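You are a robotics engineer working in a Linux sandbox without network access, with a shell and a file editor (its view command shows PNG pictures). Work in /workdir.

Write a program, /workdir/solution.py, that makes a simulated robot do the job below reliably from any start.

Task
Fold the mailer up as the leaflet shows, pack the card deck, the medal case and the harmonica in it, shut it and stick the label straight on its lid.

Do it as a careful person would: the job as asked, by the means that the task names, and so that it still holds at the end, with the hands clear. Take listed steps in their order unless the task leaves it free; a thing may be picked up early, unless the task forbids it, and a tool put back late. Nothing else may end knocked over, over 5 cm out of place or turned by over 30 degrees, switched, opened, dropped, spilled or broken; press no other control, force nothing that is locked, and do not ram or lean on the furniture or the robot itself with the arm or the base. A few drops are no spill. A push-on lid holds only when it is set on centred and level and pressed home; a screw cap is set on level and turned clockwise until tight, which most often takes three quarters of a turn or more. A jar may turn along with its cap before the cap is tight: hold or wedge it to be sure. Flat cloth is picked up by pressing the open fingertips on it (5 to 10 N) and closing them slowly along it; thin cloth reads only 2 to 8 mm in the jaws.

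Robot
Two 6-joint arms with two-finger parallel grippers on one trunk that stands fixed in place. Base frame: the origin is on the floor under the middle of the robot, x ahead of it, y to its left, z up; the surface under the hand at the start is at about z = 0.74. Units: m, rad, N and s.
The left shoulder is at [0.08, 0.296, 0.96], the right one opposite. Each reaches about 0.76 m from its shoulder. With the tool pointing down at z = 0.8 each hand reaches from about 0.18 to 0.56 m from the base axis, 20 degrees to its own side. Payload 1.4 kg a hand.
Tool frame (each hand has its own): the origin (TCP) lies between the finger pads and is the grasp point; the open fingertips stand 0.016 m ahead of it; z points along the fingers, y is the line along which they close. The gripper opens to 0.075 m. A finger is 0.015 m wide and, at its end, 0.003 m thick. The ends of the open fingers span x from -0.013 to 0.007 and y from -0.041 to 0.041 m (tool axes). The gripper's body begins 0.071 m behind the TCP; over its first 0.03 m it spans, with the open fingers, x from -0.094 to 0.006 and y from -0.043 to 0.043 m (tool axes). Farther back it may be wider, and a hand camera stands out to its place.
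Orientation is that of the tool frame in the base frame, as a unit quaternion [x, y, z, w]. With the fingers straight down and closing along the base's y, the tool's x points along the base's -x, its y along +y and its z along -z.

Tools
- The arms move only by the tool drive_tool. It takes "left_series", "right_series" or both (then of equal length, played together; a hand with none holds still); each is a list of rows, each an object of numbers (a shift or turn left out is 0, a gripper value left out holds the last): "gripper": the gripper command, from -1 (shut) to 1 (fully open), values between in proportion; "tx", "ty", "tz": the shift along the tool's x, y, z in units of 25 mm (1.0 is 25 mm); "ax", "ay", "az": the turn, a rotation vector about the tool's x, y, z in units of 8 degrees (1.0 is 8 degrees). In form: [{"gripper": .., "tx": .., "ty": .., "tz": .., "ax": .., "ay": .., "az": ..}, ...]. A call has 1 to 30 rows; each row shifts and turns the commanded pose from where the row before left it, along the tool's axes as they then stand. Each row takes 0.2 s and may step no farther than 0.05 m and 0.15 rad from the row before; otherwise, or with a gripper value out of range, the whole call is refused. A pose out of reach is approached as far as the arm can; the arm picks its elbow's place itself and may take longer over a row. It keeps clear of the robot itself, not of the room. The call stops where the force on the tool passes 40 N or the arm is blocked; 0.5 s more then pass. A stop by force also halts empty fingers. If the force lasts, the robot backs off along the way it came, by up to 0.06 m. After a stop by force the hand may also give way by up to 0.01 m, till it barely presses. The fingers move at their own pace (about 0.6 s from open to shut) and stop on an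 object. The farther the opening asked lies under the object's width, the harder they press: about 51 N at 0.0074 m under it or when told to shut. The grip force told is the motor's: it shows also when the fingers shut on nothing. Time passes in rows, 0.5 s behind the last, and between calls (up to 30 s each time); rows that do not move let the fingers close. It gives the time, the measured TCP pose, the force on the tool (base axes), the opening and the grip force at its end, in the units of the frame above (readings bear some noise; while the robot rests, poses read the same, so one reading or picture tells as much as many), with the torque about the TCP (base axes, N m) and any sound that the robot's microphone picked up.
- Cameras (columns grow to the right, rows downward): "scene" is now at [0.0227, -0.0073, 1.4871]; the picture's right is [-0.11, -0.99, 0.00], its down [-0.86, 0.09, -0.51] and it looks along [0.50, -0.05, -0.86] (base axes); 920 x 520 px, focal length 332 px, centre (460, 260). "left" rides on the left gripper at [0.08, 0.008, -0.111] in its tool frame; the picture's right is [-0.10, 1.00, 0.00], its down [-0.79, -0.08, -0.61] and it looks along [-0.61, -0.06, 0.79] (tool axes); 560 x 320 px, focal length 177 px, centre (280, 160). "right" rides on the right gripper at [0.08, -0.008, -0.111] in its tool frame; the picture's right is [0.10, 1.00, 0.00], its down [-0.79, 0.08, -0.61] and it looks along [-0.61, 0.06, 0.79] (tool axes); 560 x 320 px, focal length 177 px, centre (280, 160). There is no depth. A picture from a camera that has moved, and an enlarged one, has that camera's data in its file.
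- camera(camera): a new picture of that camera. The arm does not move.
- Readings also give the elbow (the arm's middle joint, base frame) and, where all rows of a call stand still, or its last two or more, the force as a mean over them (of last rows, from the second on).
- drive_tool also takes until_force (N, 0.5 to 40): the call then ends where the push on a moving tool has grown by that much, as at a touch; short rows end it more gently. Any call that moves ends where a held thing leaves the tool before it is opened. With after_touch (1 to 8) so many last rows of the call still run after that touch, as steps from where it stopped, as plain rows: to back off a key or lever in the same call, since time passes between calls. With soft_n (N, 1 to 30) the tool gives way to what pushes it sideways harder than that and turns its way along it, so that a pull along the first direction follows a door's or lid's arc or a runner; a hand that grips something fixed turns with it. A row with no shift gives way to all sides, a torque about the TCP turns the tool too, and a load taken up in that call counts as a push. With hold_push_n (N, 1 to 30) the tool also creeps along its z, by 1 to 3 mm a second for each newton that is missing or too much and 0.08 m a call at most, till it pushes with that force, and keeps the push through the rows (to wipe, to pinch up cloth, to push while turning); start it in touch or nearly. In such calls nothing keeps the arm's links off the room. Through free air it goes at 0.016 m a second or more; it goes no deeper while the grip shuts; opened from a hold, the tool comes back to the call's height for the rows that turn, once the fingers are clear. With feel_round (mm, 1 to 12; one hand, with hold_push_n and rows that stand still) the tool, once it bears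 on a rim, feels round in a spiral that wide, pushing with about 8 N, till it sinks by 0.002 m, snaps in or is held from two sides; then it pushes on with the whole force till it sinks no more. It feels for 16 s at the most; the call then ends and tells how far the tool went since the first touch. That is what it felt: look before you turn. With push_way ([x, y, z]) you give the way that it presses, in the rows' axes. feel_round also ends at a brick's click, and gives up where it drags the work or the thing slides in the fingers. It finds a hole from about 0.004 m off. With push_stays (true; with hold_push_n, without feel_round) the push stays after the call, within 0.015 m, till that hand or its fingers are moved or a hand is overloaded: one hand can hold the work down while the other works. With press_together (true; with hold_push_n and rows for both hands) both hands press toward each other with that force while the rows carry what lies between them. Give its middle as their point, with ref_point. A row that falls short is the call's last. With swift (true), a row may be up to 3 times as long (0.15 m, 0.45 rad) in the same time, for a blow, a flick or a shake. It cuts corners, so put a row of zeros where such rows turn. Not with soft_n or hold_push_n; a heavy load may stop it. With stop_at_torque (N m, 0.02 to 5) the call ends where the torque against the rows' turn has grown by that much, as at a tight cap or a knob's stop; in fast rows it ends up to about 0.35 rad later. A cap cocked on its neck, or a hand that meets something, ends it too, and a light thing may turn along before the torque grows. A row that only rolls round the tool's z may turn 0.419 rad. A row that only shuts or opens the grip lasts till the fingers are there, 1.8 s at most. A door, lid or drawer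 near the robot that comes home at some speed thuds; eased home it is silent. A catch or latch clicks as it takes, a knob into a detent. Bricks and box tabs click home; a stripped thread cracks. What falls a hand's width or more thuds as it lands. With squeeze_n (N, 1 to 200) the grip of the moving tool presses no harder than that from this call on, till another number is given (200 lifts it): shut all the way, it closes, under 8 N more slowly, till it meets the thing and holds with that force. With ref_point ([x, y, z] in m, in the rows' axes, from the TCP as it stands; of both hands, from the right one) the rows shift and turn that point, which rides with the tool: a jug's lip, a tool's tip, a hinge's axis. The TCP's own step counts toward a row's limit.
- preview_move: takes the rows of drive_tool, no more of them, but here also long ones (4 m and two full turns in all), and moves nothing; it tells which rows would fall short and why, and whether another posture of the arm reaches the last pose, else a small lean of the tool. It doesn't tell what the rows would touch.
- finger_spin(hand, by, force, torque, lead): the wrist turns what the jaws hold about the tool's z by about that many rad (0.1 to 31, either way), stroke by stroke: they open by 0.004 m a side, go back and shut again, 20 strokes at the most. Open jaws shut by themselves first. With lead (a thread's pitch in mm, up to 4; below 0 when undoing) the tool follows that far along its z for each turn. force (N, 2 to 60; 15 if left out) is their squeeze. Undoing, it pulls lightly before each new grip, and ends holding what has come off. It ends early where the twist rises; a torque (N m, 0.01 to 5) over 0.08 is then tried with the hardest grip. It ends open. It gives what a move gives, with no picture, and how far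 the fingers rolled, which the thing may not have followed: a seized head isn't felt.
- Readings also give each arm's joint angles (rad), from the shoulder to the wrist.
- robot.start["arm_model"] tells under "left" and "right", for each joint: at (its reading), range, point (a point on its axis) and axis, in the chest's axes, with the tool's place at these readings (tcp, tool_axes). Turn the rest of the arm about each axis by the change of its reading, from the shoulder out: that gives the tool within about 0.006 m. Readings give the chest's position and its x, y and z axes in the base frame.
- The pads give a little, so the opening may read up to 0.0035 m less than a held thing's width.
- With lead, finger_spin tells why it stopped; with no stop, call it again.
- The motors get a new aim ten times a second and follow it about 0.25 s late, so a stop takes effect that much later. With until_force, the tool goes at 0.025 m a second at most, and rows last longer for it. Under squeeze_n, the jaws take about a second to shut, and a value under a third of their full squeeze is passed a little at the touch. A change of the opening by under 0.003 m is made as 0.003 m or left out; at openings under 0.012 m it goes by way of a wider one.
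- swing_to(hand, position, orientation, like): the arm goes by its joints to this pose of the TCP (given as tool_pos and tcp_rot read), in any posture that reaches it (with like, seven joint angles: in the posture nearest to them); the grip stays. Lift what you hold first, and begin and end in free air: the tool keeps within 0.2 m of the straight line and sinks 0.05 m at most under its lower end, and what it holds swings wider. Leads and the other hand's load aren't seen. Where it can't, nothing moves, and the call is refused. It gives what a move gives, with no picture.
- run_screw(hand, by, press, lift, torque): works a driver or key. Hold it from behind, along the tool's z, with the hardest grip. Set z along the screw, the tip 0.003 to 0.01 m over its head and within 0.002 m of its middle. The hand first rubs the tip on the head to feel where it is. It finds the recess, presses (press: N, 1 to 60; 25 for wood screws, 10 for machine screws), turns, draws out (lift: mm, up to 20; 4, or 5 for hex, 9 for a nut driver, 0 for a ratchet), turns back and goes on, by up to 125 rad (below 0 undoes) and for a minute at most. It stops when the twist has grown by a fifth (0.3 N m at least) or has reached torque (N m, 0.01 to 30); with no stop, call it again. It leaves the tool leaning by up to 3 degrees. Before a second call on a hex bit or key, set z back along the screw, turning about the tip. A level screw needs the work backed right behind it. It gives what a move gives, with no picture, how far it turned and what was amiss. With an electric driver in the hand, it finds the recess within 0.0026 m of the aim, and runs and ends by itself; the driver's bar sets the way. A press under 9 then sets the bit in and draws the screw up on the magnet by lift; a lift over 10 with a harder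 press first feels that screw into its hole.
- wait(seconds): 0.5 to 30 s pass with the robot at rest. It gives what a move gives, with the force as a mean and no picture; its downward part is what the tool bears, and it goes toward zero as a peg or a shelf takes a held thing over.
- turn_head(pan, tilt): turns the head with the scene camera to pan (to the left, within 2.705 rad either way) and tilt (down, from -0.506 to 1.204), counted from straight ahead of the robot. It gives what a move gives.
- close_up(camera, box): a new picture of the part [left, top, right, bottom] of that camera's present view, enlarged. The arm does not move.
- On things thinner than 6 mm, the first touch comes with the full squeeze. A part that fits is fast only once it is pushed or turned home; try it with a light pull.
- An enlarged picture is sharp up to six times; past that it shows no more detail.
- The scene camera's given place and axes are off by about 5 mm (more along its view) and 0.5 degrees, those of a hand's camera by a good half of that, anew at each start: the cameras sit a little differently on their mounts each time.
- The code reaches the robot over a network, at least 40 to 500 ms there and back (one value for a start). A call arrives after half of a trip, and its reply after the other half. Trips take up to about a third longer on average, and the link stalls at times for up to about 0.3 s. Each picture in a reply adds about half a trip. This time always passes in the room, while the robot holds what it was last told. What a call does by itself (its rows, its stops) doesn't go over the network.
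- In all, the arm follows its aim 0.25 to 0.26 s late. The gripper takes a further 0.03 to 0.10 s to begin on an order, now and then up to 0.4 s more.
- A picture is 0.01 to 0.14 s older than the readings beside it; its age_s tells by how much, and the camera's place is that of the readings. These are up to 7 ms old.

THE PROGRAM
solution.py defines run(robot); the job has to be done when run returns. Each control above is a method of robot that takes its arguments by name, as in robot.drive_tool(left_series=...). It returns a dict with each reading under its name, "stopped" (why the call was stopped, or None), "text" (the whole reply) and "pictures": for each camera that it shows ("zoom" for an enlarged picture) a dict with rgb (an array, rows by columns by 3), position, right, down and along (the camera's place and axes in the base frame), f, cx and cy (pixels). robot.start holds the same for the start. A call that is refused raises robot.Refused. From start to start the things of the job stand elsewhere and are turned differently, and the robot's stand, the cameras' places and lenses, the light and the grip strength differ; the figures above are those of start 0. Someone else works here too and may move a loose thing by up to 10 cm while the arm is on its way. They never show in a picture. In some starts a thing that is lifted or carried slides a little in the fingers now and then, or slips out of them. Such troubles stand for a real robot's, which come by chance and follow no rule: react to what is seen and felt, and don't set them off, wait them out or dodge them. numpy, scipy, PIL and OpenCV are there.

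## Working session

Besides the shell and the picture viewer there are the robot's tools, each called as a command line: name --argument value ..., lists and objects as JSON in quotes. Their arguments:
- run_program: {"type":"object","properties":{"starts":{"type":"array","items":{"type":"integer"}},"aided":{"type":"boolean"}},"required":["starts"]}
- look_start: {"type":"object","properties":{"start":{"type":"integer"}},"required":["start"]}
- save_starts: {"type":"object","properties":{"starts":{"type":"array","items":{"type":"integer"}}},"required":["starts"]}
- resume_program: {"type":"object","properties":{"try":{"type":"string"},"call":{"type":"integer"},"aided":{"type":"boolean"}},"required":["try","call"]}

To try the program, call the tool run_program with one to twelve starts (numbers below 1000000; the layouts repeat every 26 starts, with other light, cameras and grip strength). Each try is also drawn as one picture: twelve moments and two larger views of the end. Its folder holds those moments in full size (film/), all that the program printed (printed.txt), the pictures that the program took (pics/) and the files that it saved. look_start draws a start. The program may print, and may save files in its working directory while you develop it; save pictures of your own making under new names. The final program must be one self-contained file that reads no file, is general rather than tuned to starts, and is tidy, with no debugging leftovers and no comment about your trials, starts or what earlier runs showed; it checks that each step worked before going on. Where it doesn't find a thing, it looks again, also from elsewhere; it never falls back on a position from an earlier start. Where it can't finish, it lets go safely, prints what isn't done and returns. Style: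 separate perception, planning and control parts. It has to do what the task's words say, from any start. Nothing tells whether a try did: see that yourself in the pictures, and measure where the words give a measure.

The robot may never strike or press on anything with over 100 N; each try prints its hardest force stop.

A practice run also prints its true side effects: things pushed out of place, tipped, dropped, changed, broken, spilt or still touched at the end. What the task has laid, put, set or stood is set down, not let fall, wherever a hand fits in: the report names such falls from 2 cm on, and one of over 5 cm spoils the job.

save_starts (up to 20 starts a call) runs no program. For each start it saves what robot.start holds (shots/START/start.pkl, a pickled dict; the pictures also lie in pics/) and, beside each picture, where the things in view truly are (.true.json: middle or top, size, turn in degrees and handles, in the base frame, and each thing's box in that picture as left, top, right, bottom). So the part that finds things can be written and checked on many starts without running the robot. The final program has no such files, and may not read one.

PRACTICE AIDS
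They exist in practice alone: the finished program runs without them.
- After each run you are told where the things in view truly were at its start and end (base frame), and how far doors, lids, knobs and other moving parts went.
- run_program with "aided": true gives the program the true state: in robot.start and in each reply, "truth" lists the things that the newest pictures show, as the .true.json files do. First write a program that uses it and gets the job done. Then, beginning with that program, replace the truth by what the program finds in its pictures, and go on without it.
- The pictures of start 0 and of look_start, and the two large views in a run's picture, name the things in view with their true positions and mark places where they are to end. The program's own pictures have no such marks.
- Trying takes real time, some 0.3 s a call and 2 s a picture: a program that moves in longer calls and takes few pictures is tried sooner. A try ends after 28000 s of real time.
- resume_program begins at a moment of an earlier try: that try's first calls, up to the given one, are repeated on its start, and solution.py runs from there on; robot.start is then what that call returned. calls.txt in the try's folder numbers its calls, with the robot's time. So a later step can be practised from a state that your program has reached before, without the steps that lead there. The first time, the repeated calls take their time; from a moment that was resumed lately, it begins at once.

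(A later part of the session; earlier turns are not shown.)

View /workdir/dev/t.png

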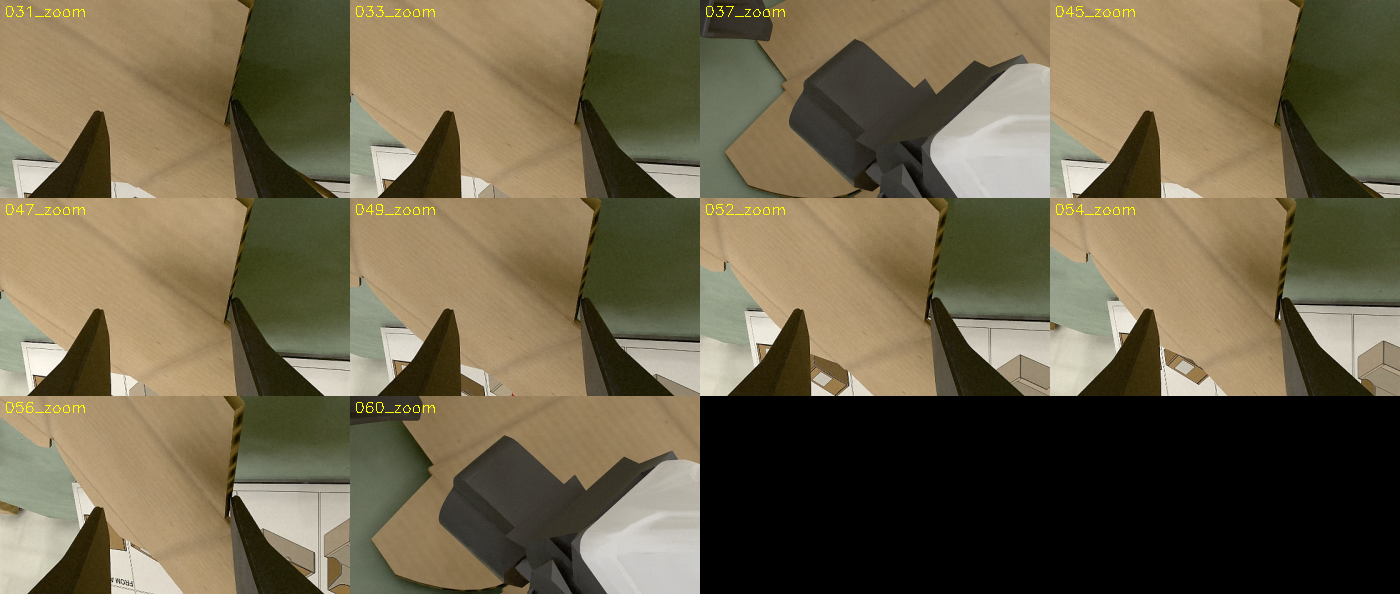

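```bash
cd /workdir && ls -la . src dev exp && wc -l src/* dev/*.py exp/*
```

```text
.:
total 96
drwxr-xr-x  9 agent agent  4096 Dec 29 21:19 .
drwxr-xr-x 22 root  root   4096 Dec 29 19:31 ..
drwxr-xr-x  2 agent agent  4096 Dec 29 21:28 dev
drwxr-xr-x  2 agent agent  4096 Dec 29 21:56 exp
drwxr-xr-x  2 agent agent  4096 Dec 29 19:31 pics
drwxr-xr-x 25 agent agent  4096 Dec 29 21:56 runs
drwxr-xr-x 28 agent agent  4096 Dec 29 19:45 shots
-rw-r--r--  1 agent agent 54821 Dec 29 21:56 solution.py
drwxr-xr-x  2 agent agent  4096 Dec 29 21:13 src
drwxr-xr-x  3 agent agent  4096 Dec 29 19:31 start0

dev:
total 42424
drwxr-xr-x 2 agent agent     4096 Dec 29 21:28 .
drwxr-xr-x 9 agent agent     4096 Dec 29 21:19 ..
-rw-r--r-- 1 agent agent      522 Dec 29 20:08 armm.py
-rw-r--r-- 1 agent agent      794 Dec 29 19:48 base0.py
-rw-r--r-- 1 agent agent    19325 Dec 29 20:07 cal.pkl
-rw-r--r-- 1 agent agent     3976 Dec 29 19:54 cal0.py
-rw-r--r-- 1 agent agent     1629 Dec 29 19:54 cal1.py
-rw-r--r-- 1 agent agent      460 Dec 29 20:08 cal12.py
-rw-r--r-- 1 agent agent      463 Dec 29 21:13 cal12n.py
-rw-r--r-- 1 agent agent     2842 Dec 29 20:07 cal2.py
-rw-r--r-- 1 agent agent     1557 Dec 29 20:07 cal3.py
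-rw-r--r-- 1 agent agent     2572 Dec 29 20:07 cal4.py
-rw-r--r-- 1 agent agent     1025 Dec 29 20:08 cal5.py
-rw-r--r-- 1 agent agent     2958 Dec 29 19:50 ctl0.py
-rw-r--r-- 1 agent agent     3238 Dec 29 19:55 ctl1.py
-rw-r--r-- 1 agent agent     2823 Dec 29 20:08 ctl2.py
-rw-r--r-- 1 agent agent     1571 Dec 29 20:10 dry.py
-rw-r--r-- 1 agent agent     1603 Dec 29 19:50 e1.py
-rw-r--r-- 1 agent agent     1417 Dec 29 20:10 e2.py
-rw-r--r-- 1 agent agent     1622 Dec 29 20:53 e3.py
-rw-r--r-- 1 agent agent     1666 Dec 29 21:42 fake.py
-rw-r--r-- 1 agent agent     5735 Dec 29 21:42 h.py
-rw-r--r-- 1 agent agent     2206 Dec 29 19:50 kin.py
-rw-r--r-- 1 agent agent     1271 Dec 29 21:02 lay.py
-rwxr-xr-x 1 agent agent      151 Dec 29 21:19 lg
-rw-r--r-- 1 agent agent      235 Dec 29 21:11 lib.py
-rw-r--r-- 1 agent agent  4024076 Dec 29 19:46 m0.png
-rw-r--r-- 1 agent agent  4041262 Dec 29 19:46 m12.png
-rw-r--r-- 1 agent agent  4265217 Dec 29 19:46 m18.png
-rw-r--r-- 1 agent agent  1344651 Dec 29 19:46 m24.png
-rw-r--r-- 1 agent agent  3922527 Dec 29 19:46 m6.png
-rwxr-xr-x 1 agent agent      740 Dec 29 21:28 mk
-rw-r--r-- 1 agent agent      101 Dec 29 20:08 mk.sh
-rw-r--r-- 1 agent agent 23525503 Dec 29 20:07 obs.pkl
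-rw-r--r-- 1 agent agent     3330 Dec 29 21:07 p1.py
-rw-r--r-- 1 agent agent      753 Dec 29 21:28 q1.py
-rw-r--r-- 1 agent agent      957 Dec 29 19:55 sheet.py
-rw-r--r-- 1 agent agent     2650 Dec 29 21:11 sph.py
-rw-r--r-- 1 agent agent   992829 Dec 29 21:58 t.png
-rw-r--r-- 1 agent agent     1424 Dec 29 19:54 t.py
-rw-r--r-- 1 agent agent  1150251 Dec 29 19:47 t2.png
-rw-r--r-- 1 agent agent     1373 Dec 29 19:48 u.py

exp:
total 52
drwxr-xr-x 2 agent agent 4096 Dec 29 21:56 .
drwxr-xr-x 9 agent agent 4096 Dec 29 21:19 ..
-rw-r--r-- 1 agent agent 1661 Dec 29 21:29 back1.py
-rw-r--r-- 1 agent agent 2509 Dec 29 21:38 back2.py
-rw-r--r-- 1 agent agent 2252 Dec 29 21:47 back3.py
-rw-r--r-- 1 agent agent 1716 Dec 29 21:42 flick1.py
-rw-r--r-- 1 agent agent 1304 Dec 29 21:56 flick2.py
-rw-r--r-- 1 agent agent 1496 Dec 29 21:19 front1.py
-rw-r--r-- 1 agent agent 9549 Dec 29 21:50 prim.py
-rw-r--r-- 1 agent agent  363 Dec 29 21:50 walls0.py
-rw-r--r-- 1 agent agent  618 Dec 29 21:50 walls1.py

src:
total 44
drwxr-xr-x 2 agent agent 4096 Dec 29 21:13 .
drwxr-xr-x 9 agent agent 4096 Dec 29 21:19 ..
-rw-r--r-- 1 agent agent 1946 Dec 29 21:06 a_geo.py
-rw-r--r-- 1 agent agent 8154 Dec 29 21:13 b_arm.py
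-rw-r--r-- 1 agent agent 5204 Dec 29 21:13 c_mailer.py
-rw-r--r-- 1 agent agent 3955 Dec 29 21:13 e_plan.py
-rw-r--r-- 1 agent agent 8219 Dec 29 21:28 f_control.py
    66 src/a_geo.py
   158 src/b_arm.py
   120 src/c_mailer.py
    79 src/e_plan.py
   184 src/f_control.py
    10 dev/armm.py
    12 dev/base0.py
    64 dev/cal0.py
    29 dev/cal1.py
     1 dev/cal12.py
     1 dev/cal12n.py
    46 dev/cal2.py
    25 dev/cal3.py
    34 dev/cal4.py
    18 dev/cal5.py
    52 dev/ctl0.py
    57 dev/ctl1.py
    52 dev/ctl2.py
    23 dev/dry.py
    27 dev/e1.py
    26 dev/e2.py
    32 dev/e3.py
    27 dev/fake.py
    96 dev/h.py
    44 dev/kin.py
    21 dev/lay.py
     7 dev/lib.py
    58 dev/p1.py
    15 dev/q1.py
    12 dev/sheet.py
    39 dev/sph.py
    23 dev/t.py
    29 dev/u.py
    24 exp/back1.py
    35 exp/back2.py
    31 exp/back3.py
    20 exp/flick1.py
    16 exp/flick2.py
    20 exp/front1.py
   134 exp/prim.py
     5 exp/walls0.py
     7 exp/walls1.py
  1779 total
```

```bash
cd /workdir && cat src/a_geo.py src/b_arm.py src/c_mailer.py
```

```text
import numpy as np
import cv2
from scipy.ndimage import map_coordinates
from scipy.optimize import least_squares
from scipy.spatial.transform import Rotation

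# ======================================================================
# Geometry
# ======================================================================

EX, EY, EZ = np.eye(3)
SIDES = ("left", "right")
TABLE_Z = 0.74


def unit(v):
    v = np.asarray(v, float)
    return v / np.maximum(np.linalg.norm(v, axis=-1, keepdims=True), 1e-12)


def dot(a, b):
    return np.sum(a * b, axis=-1)


def rotation(vector):
    """Rotation matrix of a rotation vector (rad); also for a stack of them."""
    return Rotation.from_rotvec(vector).as_matrix()


def rotation_vector(matrix):
    return Rotation.from_matrix(matrix).as_rotvec()


def turned(axis, degrees):
    """Matrix of a turn about a unit axis."""
    x, y, z = axis
    cross = np.array([[0, -z, y], [z, 0, -x], [-y, x, 0]], float)
    angle = np.radians(degrees)
    return np.eye(3) + np.sin(angle) * cross + (1 - np.cos(angle)) * cross @ cross


def frame(axes=np.eye(3), origin=(0, 0, 0)):
    """Homogeneous transform; axes and origin may be stacks."""
    axes, origin = np.asarray(axes, float), np.asarray(origin, float)
    result = np.zeros(np.broadcast_shapes(axes.shape[:-2], origin.shape[:-1]) + (4, 4))
    result[..., :3, :3] = axes
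    result[..., :3, 3] = origin
    result[..., 3, 3] = 1
    return result


def inverse(T):
    axes = np.swapaxes(T[..., :3, :3], -1, -2)
    return frame(axes, -(axes @ T[..., :3, 3:])[..., 0])


def place(T, points):
    """Points given in the frame T, in the frame that T is given in."""
    points = np.asarray(points, float)
    if points.ndim == 1:
        return T[..., :3, :3] @ points + T[..., :3, 3]
    return points @ np.swapaxes(T[..., :3, :3], -1, -2) + T[..., None, :3, 3]


def wrap(degrees, period=360):
    return (degrees + period / 2) % period - period / 2


# ======================================================================
# Model of an arm
# ======================================================================

UPPER_ARM, FOREARM, FOREARM_OFFSET, WRIST_LINK = 0.264, 0.245, 0.060, 0.074
SHOULDER_OFFSET = 0.020
TCP_FROM_WRIST = np.array([0.044, 0.0, 0.1664])
USED_JOINTS = [0, 1, 3, 4, 5, 6]
LINK_MASSES = (1.47, 0.98, 0.47, 0.40, 0.60)
JOINT_STIFFNESS = np.array([80.0, 80.0, 80.0, 10.0, 10.0, 10.0])
JOINT_LAG = np.array([0.0025, 0.005, 0.003, 0.002, 0.004, 0.0035])
TIP = np.array([0.001, 0.0, 0.016])
WIDE_OPEN = 0.075

# Spread of an arm's errors: joint zeros, tilt and shift of its foot, shift and turn of its camera, sag.
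ERROR_SPREAD = np.repeat([0.04, 0.04, 0.012, 0.005, 0.003, 0.005, 0.003, 0.003], 3)


def capsule_spheres(capsules):
    """Rows (link, x, y, z, radius) that fill capsules given as (link, end, end, radius)."""
    rows = []
    for link, a, b, radius in capsules:
        count = int(np.ceil(np.linalg.norm(np.subtract(a, b)) / max(radius, 0.008))) + 1
        rows += [(link, *centre, radius) for centre in np.linspace(a, b, count)]
    return np.array(rows)


BODY_SPHERES = capsule_spheres(
    [(5, (x, -0.029, -0.086), (x, 0.029, -0.086), 0.018) for x in (-0.078, -0.055, -0.033, -0.010)]
    + [(5, (-0.01, 0, -0.115), (0.07, 0, -0.118), 0.010), (5, (0.087, 0, -0.12), (0.087, 0, -0.12), 0.021),
       (4, (0, 0, 0), (0, 0, 0.06), 0.034), (3, (-0.04, 0, 0.074), (-0.066, 0, 0.074), 0.039),
       (3, (-0.04, 0, 0.03), (-0.05, 0, 0.06), 0.027), (3, (0, -0.02, 0), (0, 0.02, 0), 0.034),
       (2, (-0.055, 0, 0.02), (-0.06, 0, 0.22), 0.037), (2, (0, -0.02, 0), (0, 0.02, 0), 0.042),
       (1, (0, 0, 0.12), (0, 0, 0.24), 0.04)])

# A finger is a wedge: by height z, the far end of its slanted edge and its half thickness.
FINGER_SPHERES = capsule_spheres(
    [(5, (0.006 - r, r, z), (far + r, r, z), r) for z, far, r in (
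        (0.0145, -0.005, 0.0015), (0.008, -0.012, 0.0025), (0.0, -0.020, 0.0037), (-0.01, -0.030, 0.0052),
        (-0.021, -0.041, 0.0068), (-0.034, -0.054, 0.0087), (-0.047, -0.073, 0.0105), (-0.06, -0.094, 0.0125))])


class Arm:
    """Kinematics of one arm. Joint angles and poses may be stacks."""

    def __init__(self, start, side):
        self.side = side
        model = start["arm_model"][side]
        self.limits = np.array(model["range"])[USED_JOINTS]
        points = np.array(model["point"]) + start["chest position"]
        self.base = np.array([points[0][0], points[0][1], points[1][2]])
        self.errors = np.zeros(len(ERROR_SPREAD))

    def links(self, q):
        """Frames of the turret, upper arm, forearm, wrist link, wrist and tool."""
        q = np.asarray(q, float)
        zero = np.zeros_like(q[..., 0])
        out = np.stack([np.cos(q[..., 0]), -np.sin(q[..., 0]), zero], -1)
        across = np.stack([np.sin(q[..., 0]), np.cos(q[..., 0]), zero], -1)

        def pitched(angle):
            c, s = np.cos(angle)[..., None], np.sin(angle)[..., None]
            return out * c - EZ * s, out * s + EZ * c

        def axes(x, y, z):
            return np.stack([x, y, z], -1)

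        x2, z2 = pitched(q[..., 1])
        x3, z3 = pitched(q[..., 1] + q[..., 2])
        x4, z4 = pitched(q[..., 1] + q[..., 2] + q[..., 3])
        shoulder = self.base + SHOULDER_OFFSET * out
        elbow = shoulder + UPPER_ARM * z2
        knuckle = elbow + FOREARM * z3 - FOREARM_OFFSET * x3
        wrist = knuckle + WRIST_LINK * z4
        c5, s5, c6, s6 = (f(q[..., j, None]) for j in (4, 5) for f in (np.cos, np.sin))
        z5, y5 = z4 * s5 - across * c5, across * s5 + z4 * c5
        tool = axes(x4 * c6 - y5 * s6, x4 * s6 + y5 * c6, z5)
        all_axes = [axes(out, across, EZ + 0 * out), axes(x2, across, z2), axes(x3, across, z3),
                    axes(x4, across, z4), axes(x4, y5, z5), tool]
        origins = [self.base + 0 * out, shoulder, elbow, knuckle, wrist, wrist + tool @ TCP_FROM_WRIST]
        return frame(np.stack(all_axes, -3), np.stack(origins, -2))

    def tool(self, q):
        return self.links(q)[..., 5, :, :]

    def solve(self, T):
        """Joint angles for tool poses, and how far inside its limits the arm then is (rad)."""
        x, z = T[..., :3, 0], T[..., :3, 2]
        wrist = T[..., :3, 3] - T[..., :3, :3] @ TCP_FROM_WRIST - self.base
        q1 = -np.arctan2(wrist[..., 1], wrist[..., 0])
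        out = np.stack([np.cos(q1), -np.sin(q1), 0 * q1], -1)
        across = np.stack([np.sin(q1), np.cos(q1), 0 * q1], -1)
        pitch = np.arctan2(dot(z, out), z[..., 2]) % (2 * np.pi)
        q5 = np.arccos(np.clip(-dot(z, across), -1, 1))
        x4 = out * np.cos(pitch)[..., None] - EZ * np.sin(pitch)[..., None]
        q6 = np.arctan2(-dot(x, np.cross(z, x4)), dot(x, x4))
        r = dot(wrist, out) - SHOULDER_OFFSET - WRIST_LINK * np.sin(pitch)
        h = wrist[..., 2] - WRIST_LINK * np.cos(pitch)
        lower = np.hypot(FOREARM, FOREARM_OFFSET)
        cosine = (r * r + h * h - UPPER_ARM ** 2 - lower ** 2) / (2 * UPPER_ARM * lower)
        bend = np.arccos(np.clip(cosine, -1, 1))
        q2 = np.arctan2(r, h) - np.arctan2(lower * np.sin(bend), UPPER_ARM + lower * np.cos(bend))
        q3 = bend + np.arctan2(FOREARM_OFFSET, FOREARM)
        q = np.stack([q1, q2, q3, pitch - q2 - q3, q5, q6], -1)
        slack = np.minimum(q - self.limits[:, 0], self.limits[:, 1] - q).min(-1)
        return q, np.minimum(slack, (0.985 - cosine) * 2)

    def jacobian(self, q, point=(0, 0, 0)):
        """Rates of a tool point's place and of the tool's turn, by joint."""
        L = self.links(q)
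        axes = np.stack([-L[..., 0, :3, 2], L[..., 1, :3, 1], L[..., 2, :3, 1], L[..., 3, :3, 1],
                         -L[..., 4, :3, 0], -L[..., 5, :3, 2]], -2)
        arms = place(L[..., 5, :, :], point)[..., None, :] - L[..., [0, 1, 2, 3, 4, 4], :3, 3]
        return np.swapaxes(np.concatenate([np.cross(axes, arms), axes], -1), -1, -2)

    def weight_torques(self, q):
        """Torque of the arm's own weight on each joint (N m)."""
        L = self.links(q)
        origins = L[..., :3, 3]
        centres = [(origins[..., 1, :] + origins[..., 2, :]) / 2, (origins[..., 2, :] + origins[..., 3, :]) / 2,
                   (origins[..., 3, :] + origins[..., 4, :]) / 2, origins[..., 4, :],
                   place(L[..., 5, :, :], [-0.04, 0, -0.1])]
        axes = [L[..., 1, :3, 1], L[..., 2, :3, 1], L[..., 3, :3, 1], -L[..., 4, :3, 0], -L[..., 5, :3, 2]]
        torques = np.zeros(np.shape(q))
        for j, pivot in enumerate((1, 2, 3, 4, 4)):
            for mass, centre in zip(LINK_MASSES[j:], centres[j:]):
                lever = centre - origins[..., pivot, :]
                torques[..., j + 1] += 9.81 * mass * dot(np.cross(lever, -EZ), axes[j])
        return torques

    def mount(self, errors):
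        """How the arm's foot truly stands, against where it is said to stand."""
        tilt = rotation(errors[6:9])
        return frame(tilt, self.base + errors[9:12] - tilt @ self.base)

    def true_links(self, q, errors=None):
        errors = self.errors if errors is None else errors
        bent = q + errors[:6] + errors[18:24] * self.weight_torques(q)
        return self.mount(errors) @ self.links(bent)

    def true_tool(self, q, errors=None):
        return self.true_links(q, errors)[..., 5, :, :]

    def reach(self, T):
        """Motor angles that truly bring the tool to T, and the slack to the limits."""
        bent, stretch = self.solve(inverse(self.mount(self.errors)) @ T)
        q = bent - self.errors[:6] - self.errors[18:24] * self.weight_torques(bent)
        stretch = np.minimum(stretch, self.solve(self.tool(q))[1])
        return q, stretch

    def spheres(self, q, opening):
        """Centres and radii of spheres that cover the arm; the fingers' come first."""
        fingers = np.concatenate([(FINGER_SPHERES + [0, 0, opening / 2, 0, 0]) * [1, 1, s, 1, 1] for s in (1, -1)])
        table = np.concatenate([fingers, BODY_SPHERES])
        L = self.true_links(q)[..., table[:, 0].astype(int), :, :]
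        return (L[..., :3, :3] @ table[:, 1:4, None])[..., 0] + L[..., :3, 3], table[:, 4]


# ======================================================================
# Model of the mailer and of the room
# ======================================================================

CARD = 0.003
SIGN = {"left": -1, "right": 1}
OTHER = {"left": "right", "right": "left"}


class Panel:
    """A convex piece of the blank, in the flat blank's axes: x right, y toward the lid, z up."""

    def __init__(self, corners, parent=None, hinge=(0, 0), outward=(1, 0)):
        corners = np.array(corners, float)
        if cv2.contourArea(corners.astype(np.float32), oriented=True) < 0:
            corners = corners[::-1]
        self.corners = np.c_[corners, np.zeros(len(corners))]
        self.normals = unit(np.cross(np.roll(self.corners, -1, 0) - self.corners, EZ))
        self.parent = parent
        self.hinge = np.array([*hinge, 0.0])
        self.outward = np.array([*outward, 0.0])
        self.axis = np.cross(self.outward, EZ)

    def outside(self, points):
        """How far points lie outside the outline, seen along the panel's normal."""
        return (points @ self.normals.T - dot(self.corners, self.normals)).max(-1)


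def blank_panels():
    def both_ways(half):
        return half + [(-x, y) for x, y in half[::-1]]

    panels = {
        "base": Panel(both_ways([(0.0983, -0.059), (0.0983, 0.059)])),
        "front wall": Panel(both_ways([(0.095, -0.1315), (0.095, -0.059)]), "base", (0, -0.059), (0, -1)),
        "back wall": Panel(both_ways([(0.095, 0.059), (0.095, 0.132)]), "base", (0, 0.059), (0, 1)),
        "lid": Panel(both_ways([(0.0868, 0.132), (0.0868, 0.2469)]), "back wall", (0, 0.132), (0, 1)),
        "tuck flap": Panel(both_ways([(0.0822, 0.2469), (0.0822, 0.2935), (0.0763, 0.3076), (0.0622, 0.3135)]),
                           "lid", (0, 0.2469), (0, 1))}
    ear = [(0.095, 0.0625), (0.146, 0.0625), (0.149, 0.0655), (0.149, 0.115), (0.123, 0.128), (0.095, 0.130)]
    wing = [(0.0868, 0.1335), (0.105, 0.137), (0.120, 0.146), (0.136, 0.163), (0.150, 0.183), (0.150, 0.2175),
            (0.0868, 0.240)]

    def strip(near, far, near_half, far_half):
        return [(near, -near_half), (far, -far_half), (far, far_half), (near, near_half)]

    for side, s in SIGN.items():
        for name, corners, parent, hinge in (
                ("front ear", [(x, -y) for x, y in ear], "front wall", 0.095),
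                ("back ear", ear, "back wall", 0.095),
                ("lid wing", wing, "lid", 0.0868),
                ("outer wall", strip(0.0983, 0.1713, 0.0605, 0.0605), "base", 0.0983),
                ("wall top", strip(0.1713, 0.1782, 0.0565, 0.0565), side + " outer wall", 0.1713),
                ("inner wall", strip(0.1782, 0.2487, 0.0565, 0.054), side + " wall top", 0.1782)):
            panels[f"{side} {name}"] = Panel([(s * x, y) for x, y in corners], parent, (s * hinge, 0), (s, 0))
    return panels


PANELS = blank_panels()
CREASES = [name for name in PANELS if name != "base"]


class Mailer:
    """Where the mailer lies and how far each crease is folded (degrees)."""

    def __init__(self, x, y, yaw, angles=None):
        self.x, self.y, self.yaw = x, y, yaw
        self.angles = dict(angles or dict.fromkeys(CREASES, 0.0))
        self.pose = frame(turned(EZ, yaw), (x, y, TABLE_Z + CARD / 2))

    def folded(self, angles):
        return Mailer(self.x, self.y, self.yaw, {**self.angles, **angles})

    def moved(self, x, y, yaw):
        return Mailer(x, y, yaw, self.angles)

    def frames(self):
        """For each panel, the transform from the flat blank's axes to the room."""
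        frames = {"base": self.pose}
        for name in CREASES:
            panel = PANELS[name]
            fold = turned(panel.axis, self.angles[name])
            frames[name] = frames[panel.parent] @ frame(fold, panel.hinge - fold @ panel.hinge)
        return frames

    def point(self, x, y, z):
        return place(self.pose, [x, y, z])

    def way(self, x, y, z):
        return self.pose[:3, :3] @ unit([x, y, z])

    def distance(self, points, skip=()):
        """Distance of points from the card."""
        nearest = np.full(points.shape[:-1], np.inf)
        for name, T in self.frames().items():
            if name not in skip:
                local = (points - T[:3, 3]) @ T[:3, :3]
                across = np.abs(local[..., 2]) - CARD / 2
                along = PANELS[name].outside(local)
                gap = np.hypot(np.maximum(across, 0), np.maximum(along, 0)) + np.minimum(np.maximum(across, along), 0)
                nearest = np.minimum(nearest, gap)
        return nearest


class Block:
    """An upright box: an item, the feeder, the leaflet's stand, the robot's platform."""

    def __init__(self, centre, yaw, size):
        self.centre, self.yaw, self.size = np.array(centre, float), yaw, np.array(size, float)
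        self.pose = frame(turned(EZ, yaw), self.centre)

    def distance(self, points):
        beyond = np.abs((points - self.centre) @ self.pose[:3, :3]) - self.size / 2
        return np.linalg.norm(np.maximum(beyond, 0), axis=-1) + np.minimum(beyond.max(-1), 0)


PLATFORM = Block((-0.05, 0, 0.885), 0, (0.41, 0.84, 0.045))
TRUNK = Block((-0.03, 0, 1.1), 0, (0.18, 0.14, 0.9))
```

```bash
cd /workdir && cat src/e_plan.py src/f_control.py
```

```text
# ======================================================================
# Planning
# ======================================================================

ARM_GAP = 0.02
FINGER_COUNT = 2 * len(FINGER_SPHERES)


class Room:
    """What the arms have to keep clear of."""

    def __init__(self, hands):
        self.hands = hands
        self.mailer = None
        self.blocks = {}

    def gaps(self, side, q, opening, mailer=None, skip=(), other=None):
        """Clearances of the fingers and of the rest of the arm, by obstacle, for stacks of joint angles."""
        centres, radii = self.hands[side].arm.spheres(q, opening)
        distances = {"table": centres[..., 2] - TABLE_Z}
        for name, block in {**self.blocks, "platform": PLATFORM, "trunk": TRUNK}.items():
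            if name not in skip:
                distances[name] = block.distance(centres) - (ARM_GAP if block in (PLATFORM, TRUNK) else 0)
        mailer = mailer or self.mailer
        if mailer and "mailer" not in skip:
            distances["mailer"] = mailer.distance(centres, skip)
        if "arm" not in skip:
            partner = self.hands[OTHER[side]]
            theirs, their_radii = partner.arm.spheres(*(other or (partner.q, partner.opening)))
            squares = dot(centres, centres)[..., None] + dot(theirs, theirs) - 2 * centres @ theirs.T
            distances["arm"] = (np.sqrt(np.maximum(squares, 0)) - their_radii).min(-1) - ARM_GAP
        return {name: ((d - radii)[..., :FINGER_COUNT].min(-1), (d - radii)[..., FINGER_COUNT:].min(-1))
                for name, d in distances.items()}

    def clearance(self, side, q, opening, **options):
        return np.min([np.minimum(*pair) for pair in self.gaps(side, q, opening, **options).values()], axis=0)

    def route(self, side, begin, end, opening, margin=0.02, skip=()):
        """Joint angles from begin to end between which straight lines keep clear, or None."""
        arm = self.hands[side].arm
        at_ends = self.clearance(side, np.array([begin, end]), opening, skip=skip)
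        tips = place(arm.tool(np.array([begin, end])), TIP)

        def is_free(a, b):
            q = np.linspace(a, b, int(np.abs(b - a).max() / 0.04) + 2)
            away = np.linalg.norm(place(arm.tool(q), TIP)[:, None] - tips, axis=-1)
            needed = np.minimum(margin, (at_ends - 0.002 + 0.2 * away).min(-1))
            return bool(np.all(self.clearance(side, q, opening, skip=skip) >= needed))

        def escapes(q):
            T = arm.tool(q)
            for shift in (0.06 * EZ, -0.06 * T[:3, 2], 0.12 * EZ, -0.12 * T[:3, 2], 0.06 * EZ - 0.06 * T[:3, 2]):
                angles, slack = arm.solve(frame(T[:3, :3], T[:3, 3] + shift))
                if slack > 0:
                    yield angles

        if is_free(begin, end):
            return [begin, end]
        trees = [[[q]] + [[q, via] for via in escapes(q) if is_free(q, via)] for q in (begin, end)]
        for first in trees[0]:
            for last in trees[1]:
                if is_free(first[-1], last[-1]):
                    return first + last[::-1]
        random = np.random.default_rng(0)
        for attempt in range(300):
            grown, facing = trees[attempt % 2], trees[1 - attempt % 2]
            via = grown[random.integers(len(grown))][-1] if attempt % 3 else (begin + end) / 2
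            via = via + random.normal(0, 0.25, 6) * [1, 1, 1, 1, 1, 2] + [0, -0.1, 0, 0, 0, 0]
            if arm.solve(arm.tool(via))[1] < 0.05 or np.any(via < arm.limits[:, 0]) or np.any(via > arm.limits[:, 1]):
                continue
            branch, partner = (min(tree, key=lambda b: np.abs(b[-1] - via).sum()) for tree in (grown, facing))
            if is_free(branch[-1], via):
                grown.append(branch + [via])
                if is_free(via, partner[-1]):
                    joined = grown[-1] + partner[::-1]
                    return joined[::-1] if attempt % 2 else joined
        return None


# ======================================================================
# Control
# ======================================================================

class Setback(Exception):
    """A step did not go as planned."""


def leaning(toward, degrees):
    """Straight down, leant by so many degrees toward a level direction."""
    return unit(toward) * np.sin(np.radians(degrees)) - EZ * np.cos(np.radians(degrees))


def aimed(along, edge):
    """Tool axes: the fingers point along `along`, their straight edge (and the camera) faces `edge`."""
    z = unit(along)
    x = unit(edge - dot(edge, z)[..., None] * z)
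    return np.stack([x, np.cross(z, x), z], -1)


def fingertip(axes, toward, opening):
    """The tool point at the end of the inner face of the finger that lies toward `toward`."""
    return TIP + EY * np.sign(axes[:, 1] @ toward) * opening / 2


class Waypoint:
    """A tool point brought to a place, with a jaw opening and a force that the tool is to exert there."""

    def __init__(self, axes, target, point=TIP, opening=None, force=(0, 0, 0)):
        self.axes, self.target, self.point = axes, np.array(target, float), np.array(point, float)
        self.opening, self.force = opening, np.array(force, float)

    @property
    def pose(self):
        return frame(self.axes, self.target - self.axes @ self.point)

    def but(self, shift=(0, 0, 0), **changes):
        values = {**vars(self), **changes}
        values["target"] = values["target"] + np.asarray(shift, float)
        return Waypoint(**values)

    def toward(self, other, share):
        turn = rotation_vector(self.axes.T @ other.axes)
        begin = place(self.pose, other.point)
        opening = other.opening
        if opening is not None and self.opening is not None and self.opening > 0:
            opening = self.opening + (opening - self.opening) * share
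        return Waypoint(self.axes @ rotation(turn * share), begin + (other.target - begin) * share, other.point,
                        opening, self.force + (other.force - self.force) * share)


class Hand:
    """One arm's model, what it was last told and what it last read."""

    def __init__(self, start, side):
        self.side = side
        self.arm = Arm(start, side)
        self.read(start)
        self.adopt_reading()

    def read(self, reply):
        axes = Rotation.from_quat(reply[self.side + "_tcp_rot"]).as_matrix()
        self.read_pose = frame(axes, reply[self.side + "_tool_pos"])
        self.q = self.arm.solve(self.read_pose)[0]
        self.opening = reply[self.side + "_width"]

    def adopt_reading(self):
        self.command = self.read_pose
        self.aim = self.q
        self.lead = np.zeros(6)
        self.goal = Waypoint(self.pose[:3, :3], place(self.pose, TIP), opening=self.opening)

    @property
    def pose(self):
        return self.arm.true_tool(self.q)

    def miss(self):
        """From where the goal's tool point is to where it should be."""
        return self.goal.target - place(self.pose, self.goal.point)

    def force(self):
        """The force that the tool exerts, from how far the soft joints trail their command."""
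        torques = JOINT_STIFFNESS * (self.arm.solve(self.command)[0] - self.q)
        J = self.arm.jacobian(self.q, self.goal.point)[:3]
        weights = 1 / (JOINT_STIFFNESS * JOINT_LAG)
        return np.linalg.lstsq(J.T * weights[:, None], torques * weights, rcond=None)[0]

    def motor_aims(self, waypoints):
        """Joint angles at the waypoints, and what is added to them to exert the waypoints' forces."""
        q, _ = self.arm.reach(np.array([w.pose for w in waypoints]))
        J = [self.arm.jacobian(angles, w.point)[:3] for angles, w in zip(q, waypoints)]
        return q, np.array([j.T @ w.force for j, w in zip(J, waypoints)]) / JOINT_STIFFNESS


class Controller:
    """Turns waypoints into rows for the robot."""

    def __init__(self, robot):
        self.robot = robot
        self.hands = {side: Hand(robot.start, side) for side in SIDES}

    def take(self, reply):
        for hand in self.hands.values():
            hand.read(reply)
        return reply

    def wait(self, seconds):
        self.take(self.robot.wait(seconds=seconds))

    def follow(self, pace=0.008, **paths):
        """Lead each named hand through its waypoints; `pace` is the longest step (m) in 0.2 s."""
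        count = max(len(path) for path in paths.values())
        fine = {side: [] for side in paths}
        for i in range(count):
            legs = {}
            for side, path in paths.items():
                begin = fine[side][-1] if fine[side] else self.hands[side].goal
                legs[side] = (begin, path[min(i, len(path) - 1)])
            steps = max(self.steps_for(side, *leg, pace) for side, leg in legs.items())
            for side, (begin, end) in legs.items():
                fine[side] += [begin.toward(end, (k + 1) / steps) for k in range(steps)]
        self.play({side: (*self.hands[side].motor_aims(path), path) for side, path in fine.items()})

    def steps_for(self, side, begin, end, pace):
        hand = self.hands[side]
        q, push = hand.motor_aims([begin, end])
        first, last = hand.arm.tool(q + push)
        length = np.linalg.norm(last[:3, 3] - first[:3, 3])
        turn = np.linalg.norm(rotation_vector(first[:3, :3].T @ last[:3, :3]))
        return max(1, int(np.ceil(max(length / pace, turn / min(0.12, 10 * pace)))))

    def play(self, plans):
        """Send joint aims (angles, additions for force, waypoints) to the robot, ahead by the joints' friction."""
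        commands = {}
        for side, (q, push, path) in plans.items():
            hand = self.hands[side]
            commands[side] = []
            for angles, extra in zip(q, push):
                hand.lead = np.clip(hand.lead + 2 * (angles - hand.aim), -JOINT_LAG, JOINT_LAG)
                hand.aim = angles
                commands[side].append(hand.arm.tool(angles + extra + hand.lead))
        rows = {side: [] for side in plans}
        for i in range(len(next(iter(commands.values())))):
            steps = {side: inverse(self.hands[side].command) @ poses[i] for side, poses in commands.items()}
            parts = 1 + int(max(max(np.linalg.norm(d[:3, 3]) / 0.048, np.linalg.norm(rotation_vector(d[:3, :3])) / 0.145)
                                for d in steps.values()))
            for side, step in steps.items():
                rows[side] += self.rows_for(step, parts, plans[side][2][i].opening)
                self.hands[side].command = commands[side][i]
        for side, (_, _, path) in plans.items():
            hand = self.hands[side]
            hand.goal = path[-1].but(opening=hand.goal.opening if path[-1].opening is None else path[-1].opening)
        for i in range(0, len(next(iter(rows.values()))), 30):
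            reply = self.take(self.robot.drive_tool(**{side + "_series": rows[side][i:i + 30] for side in rows}))
            if reply["stopped"]:
                for side in rows:
                    self.hands[side].adopt_reading()
                raise Setback("a move was stopped: " + reply["stopped"])

    @staticmethod
    def rows_for(step, parts, opening):
        turn = rotation_vector(step[:3, :3]) / parts
        rows = []
        for k in range(parts):
            shift = rotation(-k * turn) @ step[:3, 3] / parts
            values = np.r_[shift / 0.025, np.degrees(turn) / 8]
            rows.append(dict(zip(("tx", "ty", "tz", "ax", "ay", "az"), map(float, values))))
            if opening is not None:
                rows[-1]["gripper"] = float(np.clip(2 * opening / WIDE_OPEN - 1, -1, 1))
        return rows

    def move(self, side, *path, pace=0.008):
        self.follow(pace, **{side: list(path)})

    def glide(self, side, joints, end):
        """Go through free air along straight lines between joint angles, ending at the waypoint `end`."""
        q = [joints[0]]
        for a, b in zip(joints[:-1], joints[1:]):
            steps = int(np.ceil(np.abs((b - a) / [0.08, 0.08, 0.1, 0.14, 0.14, 0.14]).max() + 1e-9))
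            q += list(np.linspace(a, b, steps + 1)[1:])
        q = np.array(q[1:])
        self.play({side: (q, 0 * q, [end] * len(q))})
```

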